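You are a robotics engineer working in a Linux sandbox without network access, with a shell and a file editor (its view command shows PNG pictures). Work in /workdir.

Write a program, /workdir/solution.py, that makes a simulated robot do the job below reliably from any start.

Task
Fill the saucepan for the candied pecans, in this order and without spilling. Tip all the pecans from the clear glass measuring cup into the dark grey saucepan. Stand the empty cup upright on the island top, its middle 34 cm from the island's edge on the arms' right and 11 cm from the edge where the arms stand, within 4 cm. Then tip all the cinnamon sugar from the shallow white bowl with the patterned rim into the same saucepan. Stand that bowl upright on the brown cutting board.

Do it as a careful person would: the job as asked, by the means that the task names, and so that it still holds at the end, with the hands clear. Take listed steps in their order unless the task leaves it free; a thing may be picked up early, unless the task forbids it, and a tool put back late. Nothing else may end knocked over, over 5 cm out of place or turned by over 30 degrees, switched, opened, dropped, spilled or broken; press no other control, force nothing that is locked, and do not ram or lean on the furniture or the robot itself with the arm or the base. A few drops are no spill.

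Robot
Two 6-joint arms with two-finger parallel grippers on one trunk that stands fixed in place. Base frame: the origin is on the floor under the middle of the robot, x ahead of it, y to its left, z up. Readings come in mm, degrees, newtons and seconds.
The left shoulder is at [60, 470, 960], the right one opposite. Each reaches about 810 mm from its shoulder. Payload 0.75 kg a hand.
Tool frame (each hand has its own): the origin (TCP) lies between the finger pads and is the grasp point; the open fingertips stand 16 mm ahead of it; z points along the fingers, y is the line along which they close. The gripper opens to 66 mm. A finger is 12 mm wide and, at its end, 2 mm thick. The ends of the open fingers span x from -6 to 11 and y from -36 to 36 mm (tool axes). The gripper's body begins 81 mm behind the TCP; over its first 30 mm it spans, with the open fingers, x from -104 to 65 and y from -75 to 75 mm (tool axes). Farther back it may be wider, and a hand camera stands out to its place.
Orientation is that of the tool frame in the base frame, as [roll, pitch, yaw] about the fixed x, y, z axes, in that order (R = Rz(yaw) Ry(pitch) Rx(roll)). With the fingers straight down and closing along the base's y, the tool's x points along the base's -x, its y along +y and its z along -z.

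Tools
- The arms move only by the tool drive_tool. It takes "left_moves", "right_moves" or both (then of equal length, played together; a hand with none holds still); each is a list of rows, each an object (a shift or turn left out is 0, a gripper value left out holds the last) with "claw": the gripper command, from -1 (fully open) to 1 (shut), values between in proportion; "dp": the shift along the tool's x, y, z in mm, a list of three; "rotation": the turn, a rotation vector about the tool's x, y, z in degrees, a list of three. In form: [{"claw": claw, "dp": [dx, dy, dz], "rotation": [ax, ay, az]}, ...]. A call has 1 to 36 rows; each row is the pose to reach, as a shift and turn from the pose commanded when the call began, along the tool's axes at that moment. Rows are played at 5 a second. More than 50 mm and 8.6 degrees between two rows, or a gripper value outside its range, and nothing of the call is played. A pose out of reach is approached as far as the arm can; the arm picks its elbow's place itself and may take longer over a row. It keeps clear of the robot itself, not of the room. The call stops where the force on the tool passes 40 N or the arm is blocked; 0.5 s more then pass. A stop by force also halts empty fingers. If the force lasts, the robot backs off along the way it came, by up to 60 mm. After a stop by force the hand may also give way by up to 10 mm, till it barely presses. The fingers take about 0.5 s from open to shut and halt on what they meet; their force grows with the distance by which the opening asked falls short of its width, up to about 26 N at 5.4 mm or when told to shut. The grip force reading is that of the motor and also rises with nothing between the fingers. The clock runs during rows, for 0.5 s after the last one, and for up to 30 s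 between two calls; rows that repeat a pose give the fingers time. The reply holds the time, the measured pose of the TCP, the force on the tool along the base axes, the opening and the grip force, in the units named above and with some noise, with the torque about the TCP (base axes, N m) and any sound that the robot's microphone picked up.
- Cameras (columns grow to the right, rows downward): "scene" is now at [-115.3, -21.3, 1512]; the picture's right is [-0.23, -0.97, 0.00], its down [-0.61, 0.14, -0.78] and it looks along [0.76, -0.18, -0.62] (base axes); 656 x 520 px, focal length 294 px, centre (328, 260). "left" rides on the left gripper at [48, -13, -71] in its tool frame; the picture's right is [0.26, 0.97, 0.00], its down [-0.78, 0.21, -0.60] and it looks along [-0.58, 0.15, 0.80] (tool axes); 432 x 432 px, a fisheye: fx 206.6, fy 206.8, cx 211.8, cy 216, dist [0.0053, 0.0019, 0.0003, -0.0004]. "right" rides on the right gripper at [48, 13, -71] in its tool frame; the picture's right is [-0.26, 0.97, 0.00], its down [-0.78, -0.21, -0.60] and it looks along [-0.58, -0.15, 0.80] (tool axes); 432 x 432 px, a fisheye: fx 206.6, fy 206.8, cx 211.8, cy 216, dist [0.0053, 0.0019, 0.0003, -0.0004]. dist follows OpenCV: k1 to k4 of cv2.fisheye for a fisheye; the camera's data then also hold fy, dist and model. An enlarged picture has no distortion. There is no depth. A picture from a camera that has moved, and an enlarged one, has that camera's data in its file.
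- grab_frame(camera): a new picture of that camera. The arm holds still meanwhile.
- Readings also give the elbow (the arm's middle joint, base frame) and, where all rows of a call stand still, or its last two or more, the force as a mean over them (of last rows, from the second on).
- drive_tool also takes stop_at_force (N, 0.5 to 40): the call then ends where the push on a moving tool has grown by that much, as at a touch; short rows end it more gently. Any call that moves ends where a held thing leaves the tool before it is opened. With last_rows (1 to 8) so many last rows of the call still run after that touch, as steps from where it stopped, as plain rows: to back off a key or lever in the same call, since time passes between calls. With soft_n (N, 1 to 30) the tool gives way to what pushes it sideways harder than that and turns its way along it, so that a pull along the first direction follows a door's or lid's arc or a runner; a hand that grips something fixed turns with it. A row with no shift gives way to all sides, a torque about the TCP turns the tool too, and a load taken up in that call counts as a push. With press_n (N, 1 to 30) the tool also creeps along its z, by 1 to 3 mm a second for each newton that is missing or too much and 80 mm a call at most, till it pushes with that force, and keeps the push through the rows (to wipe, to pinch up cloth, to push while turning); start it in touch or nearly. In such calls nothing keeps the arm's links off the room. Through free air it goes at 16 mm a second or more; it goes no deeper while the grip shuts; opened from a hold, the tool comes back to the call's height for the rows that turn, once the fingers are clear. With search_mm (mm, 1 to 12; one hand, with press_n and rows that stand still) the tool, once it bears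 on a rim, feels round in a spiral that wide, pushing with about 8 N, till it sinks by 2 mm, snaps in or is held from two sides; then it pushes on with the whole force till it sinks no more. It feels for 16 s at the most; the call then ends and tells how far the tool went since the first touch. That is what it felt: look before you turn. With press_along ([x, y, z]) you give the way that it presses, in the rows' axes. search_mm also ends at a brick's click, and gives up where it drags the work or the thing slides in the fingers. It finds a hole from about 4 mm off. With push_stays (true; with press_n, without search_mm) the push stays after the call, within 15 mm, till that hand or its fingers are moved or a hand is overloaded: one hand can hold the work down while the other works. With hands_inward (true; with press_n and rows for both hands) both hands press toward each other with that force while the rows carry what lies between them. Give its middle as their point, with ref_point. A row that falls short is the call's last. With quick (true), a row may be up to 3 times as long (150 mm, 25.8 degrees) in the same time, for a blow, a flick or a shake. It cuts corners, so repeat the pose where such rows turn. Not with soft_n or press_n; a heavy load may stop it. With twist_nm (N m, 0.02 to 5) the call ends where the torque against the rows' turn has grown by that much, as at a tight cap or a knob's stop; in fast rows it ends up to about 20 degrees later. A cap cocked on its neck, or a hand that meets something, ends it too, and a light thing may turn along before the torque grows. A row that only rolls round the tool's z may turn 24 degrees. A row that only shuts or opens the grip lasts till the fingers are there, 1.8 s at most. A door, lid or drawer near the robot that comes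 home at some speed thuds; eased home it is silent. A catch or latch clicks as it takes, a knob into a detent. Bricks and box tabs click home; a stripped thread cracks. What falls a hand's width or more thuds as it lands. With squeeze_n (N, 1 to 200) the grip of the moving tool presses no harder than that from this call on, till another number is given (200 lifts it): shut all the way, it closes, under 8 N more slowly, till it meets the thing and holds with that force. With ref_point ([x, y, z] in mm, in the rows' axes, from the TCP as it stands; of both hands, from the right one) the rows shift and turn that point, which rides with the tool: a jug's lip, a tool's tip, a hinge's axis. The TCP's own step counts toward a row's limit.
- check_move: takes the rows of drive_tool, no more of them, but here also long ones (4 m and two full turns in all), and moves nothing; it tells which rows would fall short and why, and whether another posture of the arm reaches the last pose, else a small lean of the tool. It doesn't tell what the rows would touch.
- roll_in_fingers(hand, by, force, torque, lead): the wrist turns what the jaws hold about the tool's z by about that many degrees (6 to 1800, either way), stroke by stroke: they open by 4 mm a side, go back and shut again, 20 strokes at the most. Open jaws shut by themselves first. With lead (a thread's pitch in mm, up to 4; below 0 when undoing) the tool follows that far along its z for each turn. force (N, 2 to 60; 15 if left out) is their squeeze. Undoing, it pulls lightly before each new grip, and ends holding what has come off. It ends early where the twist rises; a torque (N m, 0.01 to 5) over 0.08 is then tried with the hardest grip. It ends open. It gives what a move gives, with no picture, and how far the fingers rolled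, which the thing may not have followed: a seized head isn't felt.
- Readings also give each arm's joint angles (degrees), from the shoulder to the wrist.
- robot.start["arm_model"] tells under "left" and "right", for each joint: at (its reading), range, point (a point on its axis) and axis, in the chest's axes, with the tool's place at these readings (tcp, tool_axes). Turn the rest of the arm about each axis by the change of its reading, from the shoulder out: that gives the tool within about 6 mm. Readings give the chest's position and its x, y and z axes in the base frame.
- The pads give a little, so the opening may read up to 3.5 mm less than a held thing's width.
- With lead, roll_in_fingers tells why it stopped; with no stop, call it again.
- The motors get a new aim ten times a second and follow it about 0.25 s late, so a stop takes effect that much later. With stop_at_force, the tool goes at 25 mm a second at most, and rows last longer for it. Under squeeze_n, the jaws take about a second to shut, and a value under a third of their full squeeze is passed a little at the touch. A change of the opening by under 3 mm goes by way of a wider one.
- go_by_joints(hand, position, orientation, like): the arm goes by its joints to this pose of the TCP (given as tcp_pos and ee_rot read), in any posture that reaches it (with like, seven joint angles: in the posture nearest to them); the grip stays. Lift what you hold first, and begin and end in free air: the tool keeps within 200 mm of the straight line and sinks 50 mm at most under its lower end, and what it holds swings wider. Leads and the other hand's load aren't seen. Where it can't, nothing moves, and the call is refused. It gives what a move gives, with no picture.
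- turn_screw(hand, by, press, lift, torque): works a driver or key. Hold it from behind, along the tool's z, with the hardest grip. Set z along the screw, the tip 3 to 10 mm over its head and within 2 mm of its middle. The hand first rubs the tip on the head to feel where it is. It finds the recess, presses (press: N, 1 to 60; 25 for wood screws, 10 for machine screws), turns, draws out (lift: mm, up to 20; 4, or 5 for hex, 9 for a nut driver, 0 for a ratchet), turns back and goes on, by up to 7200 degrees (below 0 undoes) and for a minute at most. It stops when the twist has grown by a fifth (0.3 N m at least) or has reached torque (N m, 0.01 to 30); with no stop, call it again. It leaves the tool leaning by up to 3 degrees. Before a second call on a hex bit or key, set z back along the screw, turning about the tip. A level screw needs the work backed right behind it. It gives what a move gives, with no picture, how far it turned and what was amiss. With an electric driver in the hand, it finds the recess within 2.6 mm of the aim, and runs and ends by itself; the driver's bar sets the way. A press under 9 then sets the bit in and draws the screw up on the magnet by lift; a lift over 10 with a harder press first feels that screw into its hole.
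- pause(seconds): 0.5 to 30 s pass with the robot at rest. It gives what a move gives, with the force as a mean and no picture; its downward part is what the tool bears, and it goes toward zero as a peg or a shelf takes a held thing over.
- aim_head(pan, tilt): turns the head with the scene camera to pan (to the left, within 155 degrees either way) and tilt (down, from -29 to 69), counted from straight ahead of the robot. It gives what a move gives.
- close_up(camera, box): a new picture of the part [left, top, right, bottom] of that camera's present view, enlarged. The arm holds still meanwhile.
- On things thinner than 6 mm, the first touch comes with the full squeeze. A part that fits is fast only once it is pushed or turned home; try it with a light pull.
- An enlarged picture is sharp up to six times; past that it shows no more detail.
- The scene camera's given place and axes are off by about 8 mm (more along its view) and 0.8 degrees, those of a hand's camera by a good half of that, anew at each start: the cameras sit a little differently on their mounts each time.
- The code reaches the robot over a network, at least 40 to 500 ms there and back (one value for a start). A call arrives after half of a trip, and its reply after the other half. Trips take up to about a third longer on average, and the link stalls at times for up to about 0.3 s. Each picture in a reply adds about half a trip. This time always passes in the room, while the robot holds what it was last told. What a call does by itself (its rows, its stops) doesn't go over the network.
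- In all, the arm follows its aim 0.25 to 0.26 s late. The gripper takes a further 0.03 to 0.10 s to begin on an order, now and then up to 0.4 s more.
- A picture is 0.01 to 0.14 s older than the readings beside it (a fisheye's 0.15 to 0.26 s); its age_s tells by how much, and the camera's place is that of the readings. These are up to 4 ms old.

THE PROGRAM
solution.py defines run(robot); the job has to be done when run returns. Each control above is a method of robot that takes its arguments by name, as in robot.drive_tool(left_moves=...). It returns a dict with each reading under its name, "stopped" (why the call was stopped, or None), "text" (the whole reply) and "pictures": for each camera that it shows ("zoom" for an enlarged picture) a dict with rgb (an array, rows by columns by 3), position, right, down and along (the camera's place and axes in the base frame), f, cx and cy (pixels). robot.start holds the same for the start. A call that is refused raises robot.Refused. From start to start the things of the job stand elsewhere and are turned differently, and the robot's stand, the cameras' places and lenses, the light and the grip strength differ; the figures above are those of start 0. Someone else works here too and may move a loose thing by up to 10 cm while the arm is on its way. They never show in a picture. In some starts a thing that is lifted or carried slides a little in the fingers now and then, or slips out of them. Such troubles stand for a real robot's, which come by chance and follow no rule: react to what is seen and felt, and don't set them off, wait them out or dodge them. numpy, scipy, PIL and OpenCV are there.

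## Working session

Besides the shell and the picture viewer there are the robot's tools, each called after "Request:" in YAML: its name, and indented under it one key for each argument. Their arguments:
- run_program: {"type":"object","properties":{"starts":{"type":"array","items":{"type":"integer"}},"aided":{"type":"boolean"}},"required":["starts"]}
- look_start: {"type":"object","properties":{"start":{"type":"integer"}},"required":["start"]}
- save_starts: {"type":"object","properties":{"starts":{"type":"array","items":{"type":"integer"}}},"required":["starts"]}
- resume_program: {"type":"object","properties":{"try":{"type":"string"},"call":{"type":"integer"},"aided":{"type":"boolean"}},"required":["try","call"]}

Start 0 reads:
time_s: 0.0
left_tcp_pos: [300.1, 469.9, 1157.6]
left_ee_rot: [-179.9, -0.5, -179.8]
left_ft_force: [-0.6, 0.1, -0.3]
left_ft_torque: [0.0, -0.01, 0.01]
left_gripper_width: 65.9
left_grip_force: 0.0
left_joint angles: [-0.1, -19.3, 0.0, 90.9, 0.1, 108.9, 0.1]
left_elbow: [17.0, 470.0, 1263.0]
right_tcp_pos: [300.1, -470.2, 1158.6]
right_ee_rot: [179.9, -0.3, -179.8]
right_ft_force: [0.0, 0.4, 0.3]
right_ft_torque: [0.03, 0.01, 0.01]
right_gripper_width: 65.9
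right_grip_force: 0.1
right_joint angles: [-0.1, -19.3, 0.0, 90.7, 0.1, 108.9, -0.3]
right_elbow: [16.8, -470.0, 1263.3]
chest position: [0.0, -0.1, 960.0]
chest axes: [[1.0, 0.0, 0.0], [0.0, 1.0, 0.0], [0.0, 0.0, 1.0]]
head pan, tilt: [-13.1, 38.5]
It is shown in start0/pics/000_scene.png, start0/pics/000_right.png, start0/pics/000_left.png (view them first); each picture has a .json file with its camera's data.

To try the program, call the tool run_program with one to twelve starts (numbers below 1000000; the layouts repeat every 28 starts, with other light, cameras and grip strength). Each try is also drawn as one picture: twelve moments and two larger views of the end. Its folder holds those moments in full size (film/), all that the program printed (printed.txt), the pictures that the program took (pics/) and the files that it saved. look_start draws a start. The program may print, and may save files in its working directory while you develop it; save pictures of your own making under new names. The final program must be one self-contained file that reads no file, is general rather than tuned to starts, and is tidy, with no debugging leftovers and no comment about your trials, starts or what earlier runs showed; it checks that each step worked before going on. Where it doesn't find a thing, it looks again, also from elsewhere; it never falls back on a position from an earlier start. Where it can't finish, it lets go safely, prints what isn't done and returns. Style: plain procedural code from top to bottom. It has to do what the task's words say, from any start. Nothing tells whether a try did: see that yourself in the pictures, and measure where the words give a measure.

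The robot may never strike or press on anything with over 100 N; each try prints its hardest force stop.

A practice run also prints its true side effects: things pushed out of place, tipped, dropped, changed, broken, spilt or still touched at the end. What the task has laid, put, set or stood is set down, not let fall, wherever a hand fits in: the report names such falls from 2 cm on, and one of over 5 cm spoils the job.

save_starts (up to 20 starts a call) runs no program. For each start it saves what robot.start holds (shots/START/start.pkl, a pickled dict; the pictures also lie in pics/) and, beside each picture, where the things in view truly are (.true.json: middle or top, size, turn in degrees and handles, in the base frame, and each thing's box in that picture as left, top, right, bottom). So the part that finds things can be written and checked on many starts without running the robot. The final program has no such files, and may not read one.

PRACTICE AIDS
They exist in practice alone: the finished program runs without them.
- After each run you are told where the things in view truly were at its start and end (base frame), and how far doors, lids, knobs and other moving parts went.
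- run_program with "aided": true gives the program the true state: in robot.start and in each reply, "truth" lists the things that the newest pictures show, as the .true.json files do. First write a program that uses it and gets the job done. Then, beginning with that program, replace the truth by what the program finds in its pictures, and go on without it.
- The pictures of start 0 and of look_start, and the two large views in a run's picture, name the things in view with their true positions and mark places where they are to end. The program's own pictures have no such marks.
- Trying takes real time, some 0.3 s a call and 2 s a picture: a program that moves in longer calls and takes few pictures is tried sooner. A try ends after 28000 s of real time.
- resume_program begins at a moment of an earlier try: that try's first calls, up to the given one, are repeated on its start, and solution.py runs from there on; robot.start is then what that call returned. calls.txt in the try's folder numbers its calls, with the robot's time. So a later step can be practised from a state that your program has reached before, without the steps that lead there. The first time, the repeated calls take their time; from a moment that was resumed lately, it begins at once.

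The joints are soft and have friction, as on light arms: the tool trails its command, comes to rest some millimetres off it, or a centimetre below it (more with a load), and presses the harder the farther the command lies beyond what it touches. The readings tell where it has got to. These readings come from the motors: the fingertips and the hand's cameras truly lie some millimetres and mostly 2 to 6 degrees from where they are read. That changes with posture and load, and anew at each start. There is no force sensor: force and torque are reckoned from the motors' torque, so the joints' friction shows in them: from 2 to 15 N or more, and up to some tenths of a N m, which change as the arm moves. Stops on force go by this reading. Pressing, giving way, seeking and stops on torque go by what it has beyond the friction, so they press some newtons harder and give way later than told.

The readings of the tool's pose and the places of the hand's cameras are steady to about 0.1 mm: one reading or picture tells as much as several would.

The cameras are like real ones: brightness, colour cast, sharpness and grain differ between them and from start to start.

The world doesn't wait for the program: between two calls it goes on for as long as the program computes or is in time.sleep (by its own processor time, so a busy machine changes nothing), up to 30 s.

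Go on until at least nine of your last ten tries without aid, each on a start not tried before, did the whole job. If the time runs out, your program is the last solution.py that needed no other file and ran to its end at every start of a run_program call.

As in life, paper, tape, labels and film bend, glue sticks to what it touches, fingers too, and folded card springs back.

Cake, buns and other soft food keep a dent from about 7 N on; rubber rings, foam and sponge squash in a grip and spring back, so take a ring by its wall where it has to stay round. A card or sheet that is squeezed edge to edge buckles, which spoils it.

```bash
cd /workdir; ls -laR . | head -50; cat start0/pics/*.json; nproc; free -g
```

```text
.:
total 16
drwxr-xr-x  4 agent agent 4096 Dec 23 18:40 .
drwxr-xr-x 22 root  root  4096 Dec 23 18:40 ..
drwxr-xr-x  2 agent agent 4096 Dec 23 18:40 pics
drwxr-xr-x  3 agent agent 4096 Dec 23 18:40 start0

./pics:
total 8
drwxr-xr-x 2 agent agent 4096 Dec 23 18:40 .
drwxr-xr-x 4 agent agent 4096 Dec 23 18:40 ..

./start0:
total 12
drwxr-xr-x 3 agent agent 4096 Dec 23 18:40 .
drwxr-xr-x 4 agent agent 4096 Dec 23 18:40 ..
drwxr-xr-x 2 agent agent 4096 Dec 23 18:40 pics

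./start0/pics:
total 1028
drwxr-xr-x 2 agent agent   4096 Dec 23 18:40 .
drwxr-xr-x 3 agent agent   4096 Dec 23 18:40 ..
-rw-r--r-- 1 agent agent    271 Jan  1  1970 000_left.json
-rw-r--r-- 1 agent agent 255444 Jan  1  1970 000_left.png
-rw-r--r-- 1 agent agent    273 Jan  1  1970 000_right.json
-rw-r--r-- 1 agent agent 270344 Jan  1  1970 000_right.png
-rw-r--r-- 1 agent agent    197 Jan  1  1970 000_scene.json
-rw-r--r-- 1 agent agent 497200 Jan  1  1970 000_scene.png
{"position": [252.1, 456.9, 1228.1], "right": [-0.2593, 0.9658, 0.0024], "down": [0.7811, 0.2083, 0.5886], "along": [0.568, 0.1546, -0.8084], "f": 206.6, "cx": 211.8, "cy": 216.0, "fy": 206.8, "dist": [0.0053, 0.0019, 0.0003, -0.0004], "model": "fisheye", "age_s": 0.194}{"position": [253.0, -458.6, 1228.7], "right": [0.2528, 0.9675, 0.0004], "down": [0.7802, -0.204, 0.5912], "along": [0.5721, -0.1492, -0.8065], "f": 206.6, "cx": 211.8, "cy": 216.0, "fy": 206.8, "dist": [0.0053, 0.0019, 0.0003, -0.0004], "model": "fisheye", "age_s": 0.249}{"position": [-115.3, -21.3, 1512.0], "right": [-0.2262, -0.9741, 0.0], "down": [-0.6064, 0.1408, -0.7826], "along": [0.7623, -0.177, -0.6226], "f": 294.3, "cx": 328.0, "cy": 260.0, "age_s": 0.041}2
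               total        used        free      shared  buff/cache   available
Mem:               3           0           3           0           0           3
Swap:              0           0           0
```

View /workdir/start0/pics/000_scene.png

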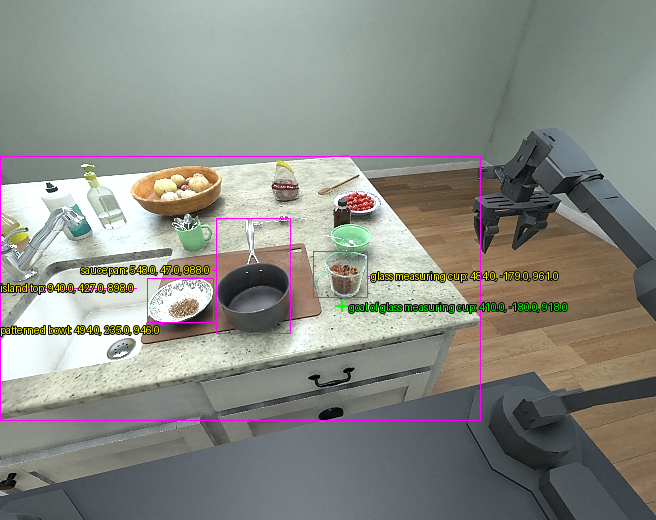

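View /workdir/start0/pics/000_right.png

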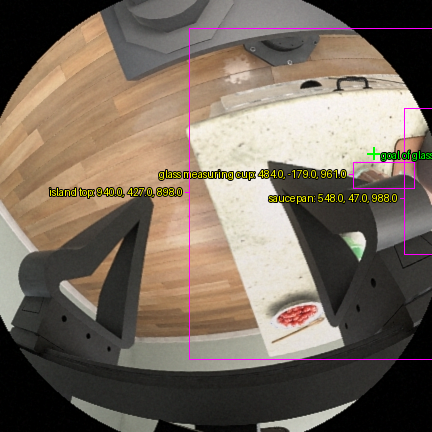

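View /workdir/start0/pics/000_left.png

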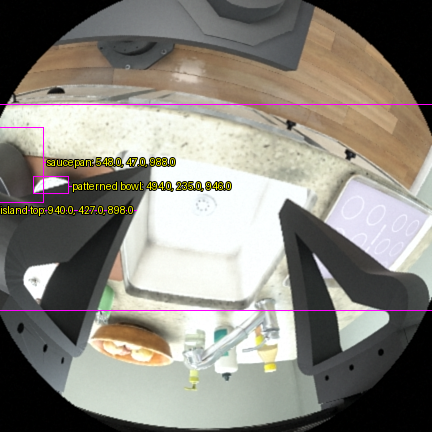

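Request:
save_starts:
  starts: [0,1,2,3,4,5,6,7,8,9,10,11,12,13]

```text
shots/0: start.pkl, pics/000_scene.true.json, pics/000_right.true.json, pics/000_left.true.json
shots/1: start.pkl, pics/000_scene.true.json, pics/000_right.true.json, pics/000_left.true.json
shots/2: start.pkl, pics/000_scene.true.json, pics/000_right.true.json, pics/000_left.true.json
shots/3: start.pkl, pics/000_scene.true.json, pics/000_right.true.json, pics/000_left.true.json
shots/4: start.pkl, pics/000_scene.true.json, pics/000_right.true.json, pics/000_left.true.json
shots/5: start.pkl, pics/000_scene.true.json, pics/000_right.true.json, pics/000_left.true.json
shots/6: start.pkl, pics/000_scene.true.json, pics/000_right.true.json, pics/000_left.true.json
shots/7: start.pkl, pics/000_scene.true.json, pics/000_right.true.json, pics/000_left.true.json
shots/8: start.pkl, pics/000_scene.true.json, pics/000_right.true.json, pics/000_left.true.json
shots/9: start.pkl, pics/000_scene.true.json, pics/000_right.true.json, pics/000_left.true.json
shots/10: start.pkl, pics/000_scene.true.json, pics/000_right.true.json, pics/000_left.true.json
shots/11: start.pkl, pics/000_scene.true.json, pics/000_right.true.json, pics/000_left.true.json
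shots/12: start.pkl, pics/000_scene.true.json, pics/000_right.true.json, pics/000_left.true.json
shots/13: start.pkl, pics/000_scene.true.json, pics/000_right.true.json, pics/000_left.true.json
```

```bash
cd /workdir; ls -R shots | head -40; python3 -c "import cv2,scipy,numpy;print(cv2.__version__,scipy.__version__,numpy.__version__)"; pip list 2>/dev/null
```

```text
shots:
0
1
10
11
12
13
2
3
4
5
6
7
8
9

shots/0:
pics
start.pkl

shots/0/pics:
000_left.json
000_left.png
000_left.true.json
000_right.json
000_right.png
000_right.true.json
000_scene.json
000_scene.png
000_scene.true.json

shots/1:
pics
start.pkl

shots/1/pics:
000_left.json
000_left.png
000_left.true.json
000_right.json
4.12.0 1.16.1 2.3.5
```

```bash
cd /workdir; cat shots/0/pics/000_scene.true.json; echo; python3 -c "
import pickle,pprint
s=pickle.load(open('shots/0/start.pkl','rb'))
for k,v in s.items():
    if k=='pictures':
        for c,p in v.items(): print(c,{a:(b if a!='rgb' else b.shape) for a,b in p.items()})
    else: print(k,':',v)
"; for i in 0 1 2 3 4 5 6 7 8 9 10 11 12 13; do echo == $i; python3 -c "
import json
d=json.load(open('shots/$i/pics/000_scene.true.json'))
for t in (d if isinstance(d,list) else d.get('things',d)): print(t)
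"; done
```

```text
{"time_s": 0.0, "things": [{"name": "glass measuring cup", "centre": [484.0, -179.0, 961.0], "size": [157.0, 110.0, 93.0], "yaw": -75.0, "tilt": 0, "foot_top_z": [915.0, 1008.0], "handles": [[466.0, -110.0, 973.0]], "box": [313, 251, 367, 297]}, {"name": "saucepan", "centre": [548.0, 47.0, 988.0], "size": [359.0, 182.0, 133.0], "yaw": 0.0, "tilt": 0, "foot_top_z": [921.0, 1054.0], "handles": [[665.0, 47.0, 1045.0]], "box": [216, 218, 290, 333]}, {"name": "island top", "centre": [940.0, 427.0, 898.0], "size": [1887.0, 1280.0, 34.0], "yaw": 90.0, "tilt": 0, "foot_top_z": [881.0, 915.0], "box": [0, 156, 480, 420]}, {"name": "patterned bowl", "centre": [494.0, 235.0, 946.0], "size": [156.0, 152.0, 49.0], "yaw": 91.0, "tilt": 0, "foot_top_z": [921.0, 970.0], "box": [147, 278, 213, 322]}]}
stopped : None
text : time_s: 0.0
left_tcp_pos: [300.1, 469.9, 1157.6]
left_ee_rot: [-179.9, -0.5, -179.8]
left_ft_force: [-0.6, 0.1, -0.3]
left_ft_torque: [0.0, -0.01, 0.01]
left_gripper_width: 65.9
left_grip_force: 0.0
left_joint angles: [-0.1, -19.3, 0.0, 90.9, 0.1, 108.9, 0.1]
left_elbow: [17.0, 470.0, 1263.0]
right_tcp_pos: [300.1, -470.2, 1158.6]
right_ee_rot: [179.9, -0.3, -179.8]
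right_ft_force: [0.0, 0.4, 0.3]
right_ft_torque: [0.03, 0.01, 0.01]
right_gripper_width: 65.9
right_grip_force: 0.1
right_joint angles: [-0.1, -19.3, 0.0, 90.7, 0.1, 108.9, -0.3]
right_elbow: [16.8, -470.0, 1263.3]
chest position: [0.0, -0.1, 960.0]
chest axes: [[1.0, 0.0, 0.0], [0.0, 1.0, 0.0], [0.0, 0.0, 1.0]]
head pan, tilt: [-13.1, 38.5]
time_s : 0.0
left_tcp_pos : [300.1, 469.9, 1157.6]
left_ee_rot : [-179.9, -0.5, -179.8]
left_ft_force : [-0.6, 0.1, -0.3]
left_ft_torque : [0.0, -0.01, 0.01]
left_gripper_width : 65.9
left_grip_force : 0.0
left_joint angles : [-0.1, -19.3, 0.0, 90.9, 0.1, 108.9, 0.1]
left_elbow : [17.0, 470.0, 1263.0]
right_tcp_pos : [300.1, -470.2, 1158.6]
right_ee_rot : [179.9, -0.3, -179.8]
right_ft_force : [0.0, 0.4, 0.3]
right_ft_torque : [0.03, 0.01, 0.01]
right_gripper_width : 65.9
right_grip_force : 0.1
right_joint angles : [-0.1, -19.3, 0.0, 90.7, 0.1, 108.9, -0.3]
right_elbow : [16.8, -470.0, 1263.3]
chest position : [0.0, -0.1, 960.0]
chest axes : [[1.0, 0.0, 0.0], [0.0, 1.0, 0.0], [0.0, 0.0, 1.0]]
head pan, tilt : [-13.1, 38.5]
scene {'position': array([-115.3,  -21.3, 1512. ]), 'right': array([-0.2262, -0.9741,  0.    ]), 'down': array([-0.6064,  0.1408, -0.7826]), 'along': array([ 0.7623, -0.177 , -0.6226]), 'f': 294.3, 'cx': 328.0, 'cy': 260.0, 'age_s': 0.041, 'rgb': (520, 656, 3)}
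right {'position': array([ 253. , -458.6, 1228.7]), 'right': array([2.528e-01, 9.675e-01, 4.000e-04]), 'down': array([ 0.7802, -0.204 ,  0.5912]), 'along': array([ 0.5721, -0.1492, -0.8065]), 'f': 206.6, 'cx': 211.8, 'cy': 216.0, 'fy': 206.8, 'dist': array([ 0.0053,  0.0019,  0.0003, -0.0004]), 'model': 'fisheye', 'age_s': 0.249, 'rgb': (432, 432, 3)}
left {'position': array([ 252.1,  456.9, 1228.1]), 'right': array([-0.2593,  0.9658,  0.0024]), 'down': array([0.7811, 0.2083, 0.5886]), 'along': array([ 0.568 ,  0.1546, -0.8084]), 'f': 206.6, 'cx': 211.8, 'cy': 216.0, 'fy': 206.8, 'dist': array([ 0.0053,  0.0019,  0.0003, -0.0004]), 'model': 'fisheye', 'age_s': 0.194, 'rgb': (432, 432, 3)}
arm_model : {'left': {'at': [-0.05, -19.27, 0.0, 90.87, 0.08, 108.95, 0.12], 'range': [[-175.0, 175.0], [-104.0, 70.0], [0.0, 0.0], [2.0, 178.0], [-175.0, 175.0], [-105.0, 126.0], [-175.0, 175.0]], 'point': [[60.0, 470.0, -48.0], [60.0, 470.0, 0.0], [60.0, 470.0, 0.0], [17.2, 470.0, 302.8], [207.0, 470.1, 366.0], [301.9, 470.2, 397.5], [300.9, 470.1, 292.8]], 'axis': [[0.0, 0.0, -1.0], [-0.001, 1.0, 0.0], [0.0, 0.0, 0.0], [-0.001, 1.0, 0.0], [-0.9489, -0.0009, -0.3155], [-0.0005, 1.0, -0.0014], [0.0096, 0.0014, 1.0]], 'slides': [False, False, False, False, False, False, False], 'tcp': [300.0, 470.0, 197.8], 'tool_axes': [[-1.0, -0.0034, 0.0088], [-0.0034, 1.0, -0.0013], [-0.0088, -0.0014, -1.0]]}, 'right': {'at': [-0.06, -19.31, 0.0, 90.74, 0.06, 108.9, -0.25], 'range': [[-175.0, 175.0], [-104.0, 70.0], [0.0, 0.0], [2.0, 178.0], [-175.0, 175.0], [-105.0, 126.0], [-175.0, 175.0]], 'point': [[60.0, -470.0, -48.1], [60.0, -470.0, 0.0], [60.0, -470.0, 0.0], [17.0, -470.0, 302.8], [206.6, -470.1, 366.5], [301.4, -470.2, 398.4], [300.8, -470.1, 293.6]], 'axis': [[0.0, 0.0, 1.0], [0.001, 1.0,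 0.0], [0.0, 0.0, 0.0], [0.001, 1.0, 0.0], [0.9479, -0.0009, 0.3185], [0.0006, 1.0, 0.0011], [-0.0058, 0.0011, -1.0]], 'slides': [False, False, False, False, False, False, False], 'tcp': [300.3, -470.0, 198.6], 'tool_axes': [[-1.0, -0.003, 0.005], [-0.003, 1.0, 0.0011], [-0.005, 0.0011, -1.0]]}}
== 0
{'name': 'glass measuring cup', 'centre': [484.0, -179.0, 961.0], 'size': [157.0, 110.0, 93.0], 'yaw': -75.0, 'tilt': 0, 'foot_top_z': [915.0, 1008.0], 'handles': [[466.0, -110.0, 973.0]], 'box': [313, 251, 367, 297]}
{'name': 'saucepan', 'centre': [548.0, 47.0, 988.0], 'size': [359.0, 182.0, 133.0], 'yaw': 0.0, 'tilt': 0, 'foot_top_z': [921.0, 1054.0], 'handles': [[665.0, 47.0, 1045.0]], 'box': [216, 218, 290, 333]}
{'name': 'island top', 'centre': [940.0, 427.0, 898.0], 'size': [1887.0, 1280.0, 34.0], 'yaw': 90.0, 'tilt': 0, 'foot_top_z': [881.0, 915.0], 'box': [0, 156, 480, 420]}
{'name': 'patterned bowl', 'centre': [494.0, 235.0, 946.0], 'size': [156.0, 152.0, 49.0], 'yaw': 91.0, 'tilt': 0, 'foot_top_z': [921.0, 970.0], 'box': [147, 278, 213, 322]}
== 1
{'name': 'glass measuring cup', 'centre': [484.0, -179.0, 961.0], 'size': [157.0, 110.0, 93.0], 'yaw': -75.0, 'tilt': 0, 'foot_top_z': [915.0, 1008.0], 'handles': [[466.0, -110.0, 973.0]], 'box': [326, 249, 387, 300]}
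{'name': 'saucepan', 'centre': [548.0, 47.0, 988.0], 'size': [359.0, 182.0, 133.0], 'yaw': 0.0, 'tilt': 0, 'foot_top_z': [921.0, 1054.0], 'handles': [[665.0, 47.0, 1045.0]], 'box': [221, 209, 301, 332]}
{'name': 'island top', 'centre': [940.0, 427.0, 898.0], 'size': [1887.0, 1280.0, 34.0], 'yaw': 90.0, 'tilt': 0, 'foot_top_z': [881.0, 915.0], 'box': [0, 146, 510, 408]}
{'name': 'patterned bowl', 'centre': [505.0, 238.0, 946.0], 'size': [156.0, 152.0, 49.0], 'yaw': 83.0, 'tilt': 0, 'foot_top_z': [921.0, 970.0], 'box': [148, 268, 217, 314]}
== 2
{'name': 'glass measuring cup', 'centre': [484.0, -179.0, 961.0], 'size': [157.0, 110.0, 93.0], 'yaw': -75.0, 'tilt': 0, 'foot_top_z': [915.0, 1008.0], 'handles': [[466.0, -110.0, 973.0]], 'box': [310, 252, 358, 293]}
{'name': 'saucepan', 'centre': [548.0, 47.0, 988.0], 'size': [359.0, 182.0, 133.0], 'yaw': 0.0, 'tilt': 0, 'foot_top_z': [921.0, 1054.0], 'handles': [[665.0, 47.0, 1045.0]], 'box': [223, 224, 290, 326]}
{'name': 'island top', 'centre': [940.0, 427.0, 898.0], 'size': [1887.0, 1280.0, 34.0], 'yaw': 90.0, 'tilt': 0, 'foot_top_z': [881.0, 915.0], 'box': [0, 170, 457, 415]}
{'name': 'patterned bowl', 'centre': [584.0, 250.0, 946.0], 'size': [156.0, 152.0, 49.0], 'yaw': 175.0, 'tilt': 0, 'foot_top_z': [921.0, 970.0], 'box': [164, 261, 218, 296]}
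== 3
{'name': 'glass measuring cup', 'centre': [484.0, -179.0, 961.0], 'size': [157.0, 110.0, 93.0], 'yaw': -75.0, 'tilt': 0, 'foot_top_z': [915.0, 1008.0], 'handles': [[466.0, -110.0, 973.0]], 'box': [337, 218, 392, 263]}
{'name': 'saucepan', 'centre': [548.0, 47.0, 988.0], 'size': [359.0, 182.0, 133.0], 'yaw': 0.0, 'tilt': 0, 'foot_top_z': [921.0, 1054.0], 'handles': [[665.0, 47.0, 1045.0]], 'box': [247, 181, 316, 287]}
{'name': 'island top', 'centre': [940.0, 427.0, 898.0], 'size': [1887.0, 1280.0, 34.0], 'yaw': 90.0, 'tilt': 0, 'foot_top_z': [881.0, 915.0], 'box': [0, 127, 497, 346]}
{'name': 'patterned bowl', 'centre': [608.0, 266.0, 946.0], 'size': [156.0, 152.0, 49.0], 'yaw': 85.0, 'tilt': 0, 'foot_top_z': [921.0, 970.0], 'box': [185, 212, 238, 245]}
== 4
{'name': 'glass measuring cup', 'centre': [484.0, -279.0, 961.0], 'size': [157.0, 110.0, 93.0], 'yaw': -75.0, 'tilt': 0, 'foot_top_z': [915.0, 1008.0], 'handles': [[466.0, -210.0, 973.0]], 'box': [309, 242, 350, 278]}
{'name': 'saucepan', 'centre': [548.0, -53.0, 988.0], 'size': [359.0, 182.0, 133.0], 'yaw': 0.0, 'tilt': 0, 'foot_top_z': [921.0, 1054.0], 'handles': [[665.0, -53.0, 1045.0]], 'box': [229, 222, 292, 316]}
{'name': 'island top', 'centre': [940.0, 327.0, 898.0], 'size': [1887.0, 1280.0, 34.0], 'yaw': 90.0, 'tilt': 0, 'foot_top_z': [881.0, 915.0], 'box': [0, 166, 438, 438]}
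{'name': 'patterned bowl', 'centre': [593.0, 147.0, 946.0], 'size': [156.0, 152.0, 49.0], 'yaw': -76.0, 'tilt': 0, 'foot_top_z': [921.0, 970.0], 'box': [166, 259, 219, 293]}
{'name': 'small green bowl', 'centre': [656.0, -363.0, 949.0], 'size': [131.0, 128.0, 69.0], 'yaw': 90.0, 'tilt': 0, 'foot_top_z': [915.0, 984.0], 'box': [315, 221, 348, 248]}
{'name': 'sugar spoon', 'centre': [656.0, -335.0, 962.0], 'size': [145.0, 30.0, 15.0], 'yaw': -88.0, 'tilt': 33, 'foot_top_z': [916.0, 1009.0]}
== 5
{'name': 'glass measuring cup', 'centre': [484.0, -179.0, 961.0], 'size': [157.0, 110.0, 93.0], 'yaw': -75.0, 'tilt': 0, 'foot_top_z': [915.0, 1008.0], 'handles': [[466.0, -110.0, 973.0]], 'box': [338, 242, 395, 288]}
{'name': 'saucepan', 'centre': [548.0, 47.0, 988.0], 'size': [359.0, 182.0, 133.0], 'yaw': 0.0, 'tilt': 0, 'foot_top_z': [921.0, 1054.0], 'handles': [[665.0, 47.0, 1045.0]], 'box': [246, 204, 316, 314]}
{'name': 'island top', 'centre': [940.0, 427.0, 898.0], 'size': [1887.0, 1280.0, 34.0], 'yaw': 90.0, 'tilt': 0, 'foot_top_z': [881.0, 915.0], 'box': [0, 147, 504, 374]}
{'name': 'patterned bowl', 'centre': [543.0, 259.0, 946.0], 'size': [156.0, 152.0, 49.0], 'yaw': 4.0, 'tilt': 0, 'foot_top_z': [921.0, 970.0], 'box': [179, 247, 237, 285]}
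== 6
{'name': 'glass measuring cup', 'centre': [484.0, -179.0, 961.0], 'size': [157.0, 110.0, 93.0], 'yaw': -75.0, 'tilt': 0, 'foot_top_z': [915.0, 1008.0], 'handles': [[466.0, -110.0, 973.0]], 'box': [328, 266, 390, 318]}
{'name': 'saucepan', 'centre': [548.0, 47.0, 988.0], 'size': [359.0, 182.0, 133.0], 'yaw': 0.0, 'tilt': 0, 'foot_top_z': [921.0, 1054.0], 'handles': [[665.0, 47.0, 1045.0]], 'box': [221, 227, 303, 355]}
{'name': 'island top', 'centre': [940.0, 427.0, 898.0], 'size': [1887.0, 1280.0, 34.0], 'yaw': 90.0, 'tilt': 0, 'foot_top_z': [881.0, 915.0], 'box': [0, 161, 519, 440]}
{'name': 'patterned bowl', 'centre': [578.0, 244.0, 946.0], 'size': [156.0, 152.0, 49.0], 'yaw': -170.0, 'tilt': 0, 'foot_top_z': [921.0, 970.0], 'box': [152, 272, 217, 315]}
== 7
{'name': 'glass measuring cup', 'centre': [484.0, -179.0, 961.0], 'size': [157.0, 110.0, 93.0], 'yaw': -75.0, 'tilt': 0, 'foot_top_z': [915.0, 1008.0], 'handles': [[466.0, -110.0, 973.0]], 'box': [316, 196, 378, 248]}
{'name': 'saucepan', 'centre': [548.0, 47.0, 988.0], 'size': [359.0, 182.0, 133.0], 'yaw': 0.0, 'tilt': 0, 'foot_top_z': [921.0, 1054.0], 'handles': [[665.0, 47.0, 1045.0]], 'box': [207, 155, 290, 285]}
{'name': 'island top', 'centre': [940.0, 427.0, 898.0], 'size': [1887.0, 1280.0, 34.0], 'yaw': 90.0, 'tilt': 0, 'foot_top_z': [881.0, 915.0], 'box': [0, 84, 501, 365]}
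{'name': 'patterned bowl', 'centre': [607.0, 241.0, 946.0], 'size': [156.0, 152.0, 49.0], 'yaw': -92.0, 'tilt': 0, 'foot_top_z': [921.0, 970.0], 'box': [138, 197, 204, 238]}
== 8
{'name': 'glass measuring cup', 'centre': [484.0, -179.0, 961.0], 'size': [157.0, 110.0, 93.0], 'yaw': -75.0, 'tilt': 0, 'foot_top_z': [915.0, 1008.0], 'handles': [[466.0, -110.0, 973.0]], 'box': [321, 182, 381, 233]}
{'name': 'saucepan', 'centre': [548.0, 47.0, 988.0], 'size': [359.0, 182.0, 133.0], 'yaw': 0.0, 'tilt': 0, 'foot_top_z': [921.0, 1054.0], 'handles': [[665.0, 47.0, 1045.0]], 'box': [218, 142, 296, 265]}
{'name': 'island top', 'centre': [940.0, 427.0, 898.0], 'size': [1887.0, 1280.0, 34.0], 'yaw': 90.0, 'tilt': 0, 'foot_top_z': [881.0, 915.0], 'box': [0, 71, 496, 339]}
{'name': 'patterned bowl', 'centre': [556.0, 253.0, 946.0], 'size': [156.0, 152.0, 49.0], 'yaw': 11.0, 'tilt': 0, 'foot_top_z': [921.0, 970.0], 'box': [146, 193, 209, 235]}
== 9
{'name': 'glass measuring cup', 'centre': [484.0, -179.0, 961.0], 'size': [157.0, 110.0, 93.0], 'yaw': -75.0, 'tilt': 0, 'foot_top_z': [915.0, 1008.0], 'handles': [[466.0, -110.0, 973.0]], 'box': [340, 279, 393, 323]}
{'name': 'saucepan', 'centre': [548.0, 47.0, 988.0], 'size': [359.0, 182.0, 133.0], 'yaw': 0.0, 'tilt': 0, 'foot_top_z': [921.0, 1054.0], 'handles': [[665.0, 47.0, 1045.0]], 'box': [250, 243, 318, 350]}
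{'name': 'island top', 'centre': [940.0, 427.0, 898.0], 'size': [1887.0, 1280.0, 34.0], 'yaw': 90.0, 'tilt': 0, 'foot_top_z': [881.0, 915.0], 'box': [0, 190, 503, 416]}
{'name': 'patterned bowl', 'centre': [559.0, 261.0, 946.0], 'size': [156.0, 152.0, 49.0], 'yaw': 175.0, 'tilt': 0, 'foot_top_z': [921.0, 970.0], 'box': [185, 282, 241, 318]}
== 10
{'name': 'glass measuring cup', 'centre': [534.0, -129.0, 961.0], 'size': [157.0, 110.0, 93.0], 'yaw': -75.0, 'tilt': 0, 'foot_top_z': [915.0, 1008.0], 'handles': [[516.0, -60.0, 973.0]], 'box': [312, 230, 364, 273]}
{'name': 'saucepan', 'centre': [598.0, 97.0, 988.0], 'size': [359.0, 182.0, 133.0], 'yaw': 0.0, 'tilt': 0, 'foot_top_z': [921.0, 1054.0], 'handles': [[715.0, 97.0, 1045.0]], 'box': [225, 198, 291, 298]}
{'name': 'island top', 'centre': [990.0, 477.0, 898.0], 'size': [1887.0, 1280.0, 34.0], 'yaw': 90.0, 'tilt': 0, 'foot_top_z': [881.0, 915.0], 'box': [0, 147, 464, 361]}
{'name': 'patterned bowl', 'centre': [542.0, 282.0, 946.0], 'size': [156.0, 152.0, 49.0], 'yaw': -179.0, 'tilt': 0, 'foot_top_z': [921.0, 970.0], 'box': [167, 249, 224, 286]}
== 11
{'name': 'glass measuring cup', 'centre': [484.0, -179.0, 961.0], 'size': [157.0, 110.0, 93.0], 'yaw': -75.0, 'tilt': 0, 'foot_top_z': [915.0, 1008.0], 'handles': [[466.0, -110.0, 973.0]], 'box': [304, 203, 351, 243]}
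{'name': 'saucepan', 'centre': [548.0, 47.0, 988.0], 'size': [359.0, 182.0, 133.0], 'yaw': 0.0, 'tilt': 0, 'foot_top_z': [921.0, 1054.0], 'handles': [[665.0, 47.0, 1045.0]], 'box': [220, 175, 285, 273]}
{'name': 'island top', 'centre': [940.0, 427.0, 898.0], 'size': [1887.0, 1280.0, 34.0], 'yaw': 90.0, 'tilt': 0, 'foot_top_z': [881.0, 915.0], 'box': [0, 119, 442, 358]}
{'name': 'patterned bowl', 'centre': [529.0, 254.0, 946.0], 'size': [156.0, 152.0, 49.0], 'yaw': -93.0, 'tilt': 0, 'foot_top_z': [921.0, 970.0], 'box': [156, 223, 212, 259]}
== 12
{'name': 'glass measuring cup', 'centre': [484.0, -179.0, 961.0], 'size': [157.0, 110.0, 93.0], 'yaw': -75.0, 'tilt': 0, 'foot_top_z': [915.0, 1008.0], 'handles': [[466.0, -110.0, 973.0]], 'box': [334, 252, 390, 298]}
{'name': 'saucepan', 'centre': [548.0, 47.0, 988.0], 'size': [359.0, 182.0, 133.0], 'yaw': 0.0, 'tilt': 0, 'foot_top_z': [921.0, 1054.0], 'handles': [[665.0, 47.0, 1045.0]], 'box': [239, 215, 311, 327]}
{'name': 'island top', 'centre': [940.0, 427.0, 898.0], 'size': [1887.0, 1280.0, 34.0], 'yaw': 90.0, 'tilt': 0, 'foot_top_z': [881.0, 915.0], 'box': [0, 159, 503, 396]}
{'name': 'patterned bowl', 'centre': [502.0, 251.0, 946.0], 'size': [156.0, 152.0, 49.0], 'yaw': -87.0, 'tilt': 0, 'foot_top_z': [921.0, 970.0], 'box': [168, 269, 230, 310]}
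== 13
{'name': 'glass measuring cup', 'centre': [484.0, -179.0, 961.0], 'size': [157.0, 110.0, 93.0], 'yaw': -75.0, 'tilt': 0, 'foot_top_z': [915.0, 1008.0], 'handles': [[466.0, -110.0, 973.0]], 'box': [336, 230, 385, 271]}
{'name': 'saucepan', 'centre': [548.0, 47.0, 988.0], 'size': [359.0, 182.0, 133.0], 'yaw': 0.0, 'tilt': 0, 'foot_top_z': [921.0, 1054.0], 'handles': [[665.0, 47.0, 1045.0]], 'box': [254, 196, 316, 293]}
{'name': 'island top', 'centre': [940.0, 427.0, 898.0], 'size': [1887.0, 1280.0, 34.0], 'yaw': 90.0, 'tilt': 0, 'foot_top_z': [881.0, 915.0], 'box': [0, 145, 481, 350]}
{'name': 'patterned bowl', 'centre': [618.0, 243.0, 946.0], 'size': [156.0, 152.0, 49.0], 'yaw': -94.0, 'tilt': 0, 'foot_top_z': [921.0, 970.0], 'box': [205, 222, 253, 252]}
```

Request:
save_starts:
  starts: [14,15,16,17,18,19,20,21,22,23,24,25,26,27]

```text
shots/14: start.pkl, pics/000_scene.true.json, pics/000_right.true.json, pics/000_left.true.json
shots/15: start.pkl, pics/000_scene.true.json, pics/000_right.true.json, pics/000_left.true.json
shots/16: start.pkl, pics/000_scene.true.json, pics/000_right.true.json, pics/000_left.true.json
shots/17: start.pkl, pics/000_scene.true.json, pics/000_right.true.json, pics/000_left.true.json
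shots/18: start.pkl, pics/000_scene.true.json, pics/000_right.true.json, pics/000_left.true.json
shots/19: start.pkl, pics/000_scene.true.json, pics/000_right.true.json, pics/000_left.true.json
shots/20: start.pkl, pics/000_scene.true.json, pics/000_right.true.json, pics/000_left.true.json
shots/21: start.pkl, pics/000_scene.true.json, pics/000_right.true.json, pics/000_left.true.json
shots/22: start.pkl, pics/000_scene.true.json, pics/000_right.true.json, pics/000_left.true.json
shots/23: start.pkl, pics/000_scene.true.json, pics/000_right.true.json, pics/000_left.true.json
shots/24: start.pkl, pics/000_scene.true.json, pics/000_right.true.json, pics/000_left.true.json
shots/25: start.pkl, pics/000_scene.true.json, pics/000_right.true.json, pics/000_left.true.json
shots/26: start.pkl, pics/000_scene.true.json, pics/000_right.true.json, pics/000_left.true.json
shots/27: start.pkl, pics/000_scene.true.json, pics/000_right.true.json, pics/000_left.true.json
```

```bash
cd /workdir; mkdir -p dev; python3 -c "
import json
for i in range(28):
    d=json.load(open(f'shots/{i}/pics/000_scene.true.json'))
    c=json.load(open(f'shots/{i}/pics/000_scene.json'))
    print(i,c['position'],c['f'],[(t['name'][:8],t['centre'],t['yaw']) for t in d['things']])
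from PIL import Image
for k in range(2):
  W=Image.new('RGB',(656*3,520*2))
  for j,i in enumerate(range(k*6,k*6+6)):
    W.paste(Image.open(f'shots/{i}/pics/000_scene.png'),(j%3*656,j//3*520))
  W.save(f'dev/m{k}.png')
"
```

```text
0 [-115.3, -21.3, 1512.0] 294.3 [('glass me', [484.0, -179.0, 961.0], -75.0), ('saucepan', [548.0, 47.0, 988.0], 0.0), ('island t', [940.0, 427.0, 898.0], 90.0), ('patterne', [494.0, 235.0, 946.0], 91.0)]
1 [-113.2, -14.2, 1513.7] 326.0 [('glass me', [484.0, -179.0, 961.0], -75.0), ('saucepan', [548.0, 47.0, 988.0], 0.0), ('island t', [940.0, 427.0, 898.0], 90.0), ('patterne', [505.0, 238.0, 946.0], 83.0)]
2 [-115.3, -23.5, 1513.0] 259.3 [('glass me', [484.0, -179.0, 961.0], -75.0), ('saucepan', [548.0, 47.0, 988.0], 0.0), ('island t', [940.0, 427.0, 898.0], 90.0), ('patterne', [584.0, 250.0, 946.0], 175.0)]
3 [-118.6, -8.4, 1501.6] 274.6 [('glass me', [484.0, -179.0, 961.0], -75.0), ('saucepan', [548.0, 47.0, 988.0], 0.0), ('island t', [940.0, 427.0, 898.0], 90.0), ('patterne', [608.0, 266.0, 946.0], 85.0)]
4 [-120.4, -35.6, 1510.8] 244.6 [('glass me', [484.0, -279.0, 961.0], -75.0), ('saucepan', [548.0, -53.0, 988.0], 0.0), ('island t', [940.0, 327.0, 898.0], 90.0), ('patterne', [593.0, 147.0, 946.0], -76.0), ('small gr', [656.0, -363.0, 949.0], 90.0), ('sugar sp', [656.0, -335.0, 962.0], -88.0)]
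5 [-115.0, -9.2, 1508.3] 292.0 [('glass me', [484.0, -179.0, 961.0], -75.0), ('saucepan', [548.0, 47.0, 988.0], 0.0), ('island t', [940.0, 427.0, 898.0], 90.0), ('patterne', [543.0, 259.0, 946.0], 4.0)]
6 [-112.6, -16.8, 1516.1] 326.3 [('glass me', [484.0, -179.0, 961.0], -75.0), ('saucepan', [548.0, 47.0, 988.0], 0.0), ('island t', [940.0, 427.0, 898.0], 90.0), ('patterne', [578.0, 244.0, 946.0], -170.0)]
7 [-121.7, -16.2, 1498.6] 328.6 [('glass me', [484.0, -179.0, 961.0], -75.0), ('saucepan', [548.0, 47.0, 988.0], 0.0), ('island t', [940.0, 427.0, 898.0], 90.0), ('patterne', [607.0, 241.0, 946.0], -92.0)]
8 [-123.5, -14.6, 1495.5] 320.6 [('glass me', [484.0, -179.0, 961.0], -75.0), ('saucepan', [548.0, 47.0, 988.0], 0.0), ('island t', [940.0, 427.0, 898.0], 90.0), ('patterne', [556.0, 253.0, 946.0], 11.0)]
9 [-109.6, -9.7, 1521.5] 279.0 [('glass me', [484.0, -179.0, 961.0], -75.0), ('saucepan', [548.0, 47.0, 988.0], 0.0), ('island t', [940.0, 427.0, 898.0], 90.0), ('patterne', [559.0, 261.0, 946.0], 175.0)]
10 [-115.3, -13.6, 1509.0] 278.4 [('glass me', [534.0, -129.0, 961.0], -75.0), ('saucepan', [598.0, 97.0, 988.0], 0.0), ('island t', [990.0, 477.0, 898.0], 90.0), ('patterne', [542.0, 282.0, 946.0], -179.0)]
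11 [-123.6, -21.9, 1497.6] 250.4 [('glass me', [484.0, -179.0, 961.0], -75.0), ('saucepan', [548.0, 47.0, 988.0], 0.0), ('island t', [940.0, 427.0, 898.0], 90.0), ('patterne', [529.0, 254.0, 946.0], -93.0)]
12 [-113.3, -13.5, 1513.1] 295.0 [('glass me', [484.0, -179.0, 961.0], -75.0), ('saucepan', [548.0, 47.0, 988.0], 0.0), ('island t', [940.0, 427.0, 898.0], 90.0), ('patterne', [502.0, 251.0, 946.0], -87.0)]
13 [-117.3, -9.4, 1504.1] 260.9 [('glass me', [484.0, -179.0, 961.0], -75.0), ('saucepan', [548.0, 47.0, 988.0], 0.0), ('island t', [940.0, 427.0, 898.0], 90.0), ('patterne', [618.0, 243.0, 946.0], -94.0)]
14 [-112.7, -12.7, 1514.1] 333.1 [('glass me', [484.0, -179.0, 961.0], -75.0), ('saucepan', [548.0, 47.0, 988.0], 0.0), ('island t', [940.0, 427.0, 898.0], 90.0), ('patterne', [531.0, 266.0, 946.0], 6.0)]
15 [-114.7, -14.6, 1510.4] 313.6 [('glass me', [484.0, -179.0, 961.0], -75.0), ('saucepan', [548.0, 47.0, 988.0], 0.0), ('island t', [940.0, 427.0, 898.0], 90.0), ('patterne', [507.0, 256.0, 946.0], 94.0)]
16 [-122.4, -20.0, 1498.7] 260.7 [('glass me', [484.0, -279.0, 961.0], -75.0), ('saucepan', [548.0, -53.0, 988.0], 0.0), ('island t', [940.0, 327.0, 898.0], 90.0), ('patterne', [518.0, 145.0, 946.0], -78.0), ('small gr', [656.0, -363.0, 949.0], 90.0)]
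17 [-116.9, -5.9, 1504.3] 326.7 [('glass me', [484.0, -129.0, 961.0], -75.0), ('saucepan', [548.0, 97.0, 988.0], 0.0), ('island t', [940.0, 477.0, 898.0], 90.0), ('patterne', [536.0, 299.0, 946.0], -169.0)]
18 [-116.6, -23.8, 1510.4] 267.4 [('glass me', [484.0, -179.0, 961.0], -75.0), ('saucepan', [548.0, 47.0, 988.0], 0.0), ('island t', [940.0, 427.0, 898.0], 90.0), ('patterne', [607.0, 234.0, 946.0], -177.0)]
19 [-122.4, -28.2, 1502.4] 315.7 [('glass me', [484.0, -279.0, 961.0], -75.0), ('saucepan', [548.0, -53.0, 988.0], 0.0), ('island t', [940.0, 327.0, 898.0], 90.0), ('patterne', [556.0, 156.0, 946.0], -10.0), ('small gr', [656.0, -363.0, 949.0], 90.0), ('sugar sp', [656.0, -335.0, 962.0], -88.0)]
20 [-115.3, -18.5, 1510.7] 284.4 [('glass me', [534.0, -229.0, 961.0], -75.0), ('saucepan', [598.0, -3.0, 988.0], 0.0), ('island t', [990.0, 377.0, 898.0], 90.0), ('patterne', [546.0, 199.0, 946.0], -170.0)]
21 [-118.6, -13.0, 1502.6] 280.2 [('glass me', [484.0, -179.0, 961.0], -75.0), ('saucepan', [548.0, 47.0, 988.0], 0.0), ('island t', [940.0, 427.0, 898.0], 90.0), ('patterne', [496.0, 264.0, 946.0], -97.0)]
22 [-112.5, -11.7, 1514.2] 288.8 [('glass me', [484.0, -179.0, 961.0], -75.0), ('saucepan', [548.0, 47.0, 988.0], 0.0), ('island t', [940.0, 427.0, 898.0], 90.0), ('patterne', [517.0, 248.0, 946.0], -171.0)]
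23 [-111.5, -19.5, 1520.2] 312.6 [('glass me', [484.0, -179.0, 961.0], -75.0), ('saucepan', [548.0, 47.0, 988.0], 0.0), ('island t', [940.0, 427.0, 898.0], 90.0), ('patterne', [491.0, 235.0, 946.0], -90.0)]
24 [-114.9, -11.8, 1509.2] 334.6 [('glass me', [484.0, -179.0, 961.0], -75.0), ('saucepan', [548.0, 47.0, 988.0], 0.0), ('island t', [940.0, 427.0, 898.0], 90.0), ('patterne', [605.0, 265.0, 946.0], -84.0)]
25 [-113.0, -17.7, 1515.3] 265.8 [('glass me', [484.0, -179.0, 961.0], -75.0), ('saucepan', [548.0, 47.0, 988.0], 0.0), ('island t', [940.0, 427.0, 898.0], 90.0), ('patterne', [642.0, 230.0, 946.0], 179.0)]
26 [-115.1, -16.0, 1510.1] 263.5 [('glass me', [484.0, -279.0, 961.0], -75.0), ('saucepan', [548.0, -53.0, 988.0], 0.0), ('island t', [940.0, 327.0, 898.0], 90.0), ('patterne', [469.0, 133.0, 946.0], -91.0), ('small gr', [656.0, -363.0, 949.0], 90.0), ('sugar sp', [656.0, -335.0, 962.0], -88.0)]
27 [-110.1, -7.1, 1519.3] 268.9 [('glass me', [484.0, -179.0, 961.0], -75.0), ('saucepan', [548.0, 47.0, 988.0], 0.0), ('island t', [940.0, 427.0, 898.0], 90.0), ('patterne', [585.0, 240.0, 946.0], -83.0)]
```

View /workdir/dev/m0.png

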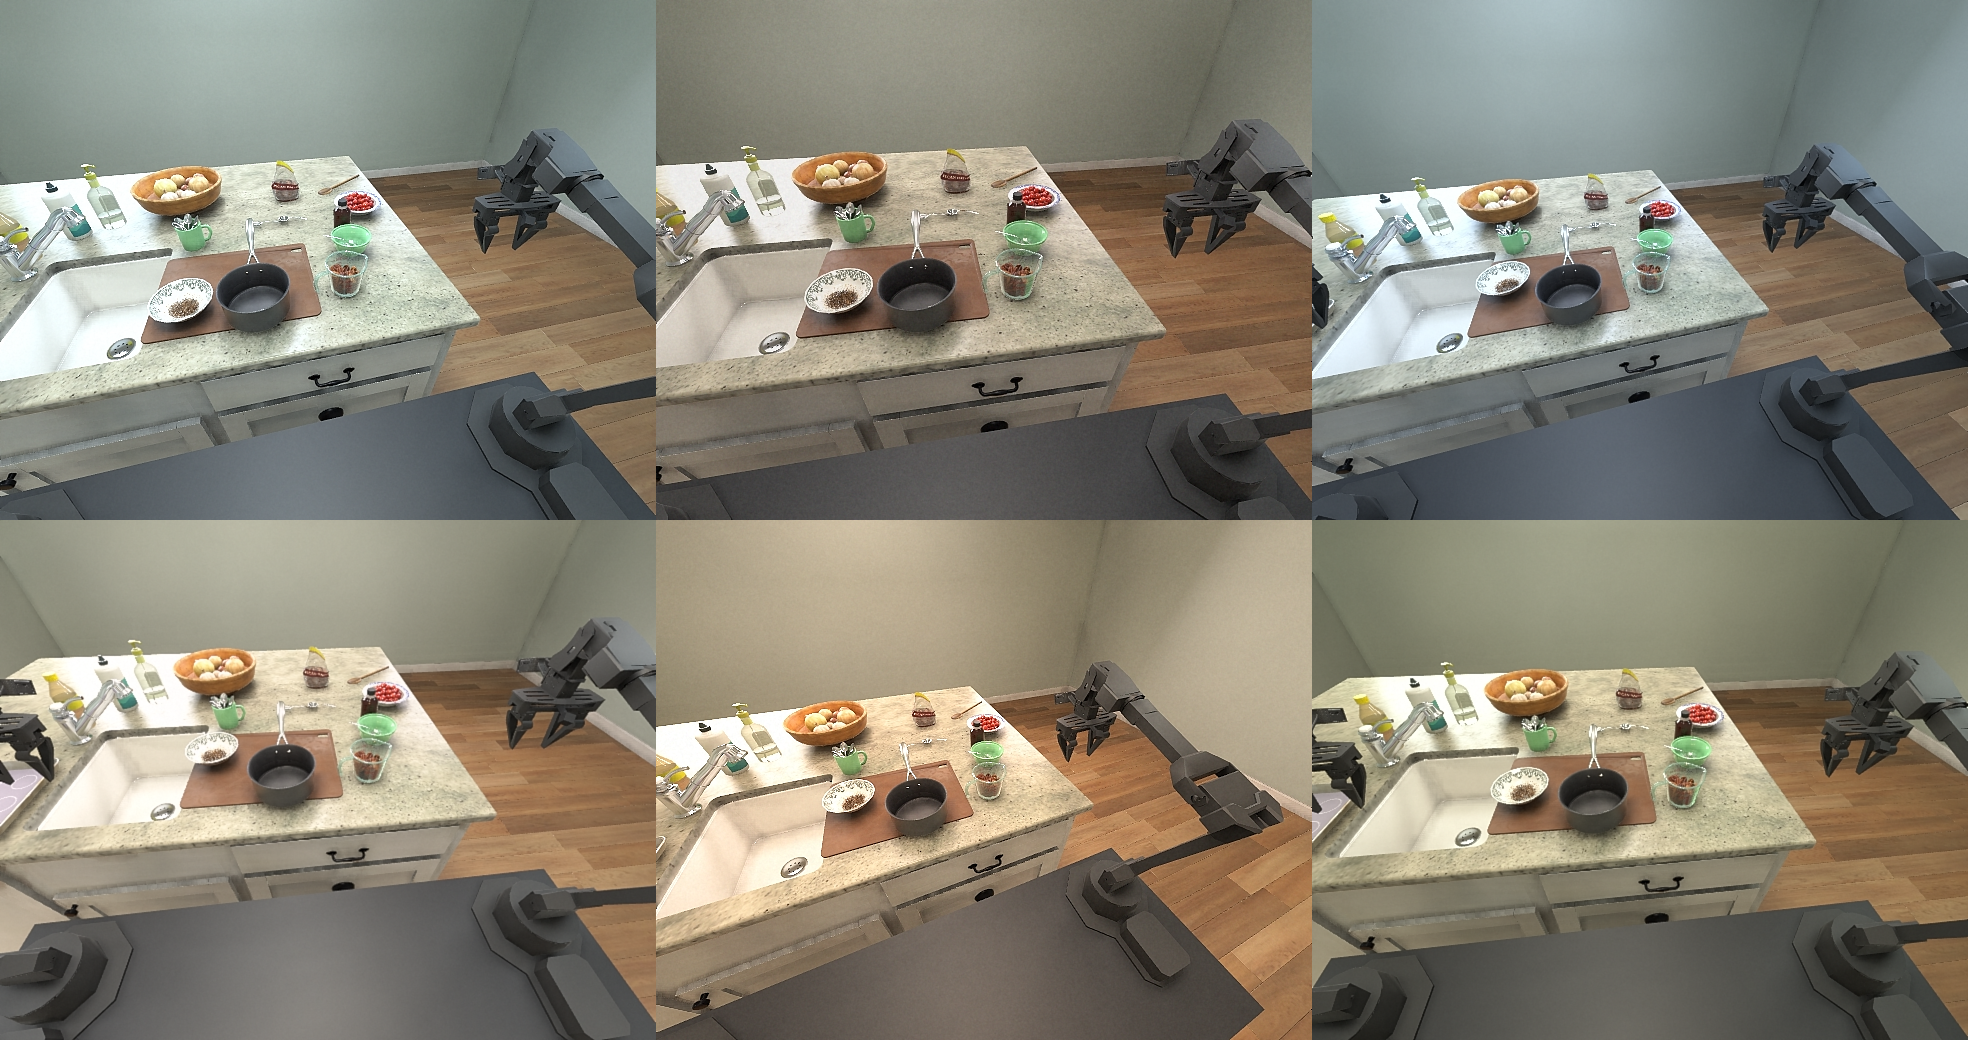

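```bash
cd /workdir; cat > solution.py <<'EOF'
import numpy as np
def proj(c,p):
    d=np.array(p)-c['position']; z=d@c['along']
    return np.array([c['cx']+c['f']*(d@c['right'])/z, c['cy']+c['f']*(d@c['down'])/z])
def run(robot):
    c=robot.start['pictures']['scene']
    for t in robot.start['truth']: print(t)
    for t in robot.start['truth']:
        if t['name'] in('glass measuring cup','saucepan','patterned bowl'):
            u=proj(c,t['centre']); h=55 if t['name']!='saucepan' else 75
            r=robot.close_up(camera='scene',box=[int(u[0]-h),int(u[1]-h*0.8),int(u[0]+h),int(u[1]+h*0.8)])
            print(r['text']); print({k:(v if k!='rgb' else v.shape) for k,v in r['pictures']['zoom'].items()})
    r=robot.drive_tool(right_moves=[{'dp':[-10,0,0]}])
    print(r['text']); print(r.keys(), r['pictures'].keys())
    r=robot.check_move(right_moves=[{'dp':[-100,0,0]},{'dp':[-900,0,0]}])
    print(r)
    r=robot.aim_head(pan=0,tilt=45)
    print(r['text']); print(r.keys(), r['pictures'].keys())
EOF
```

```text
(no output)
```

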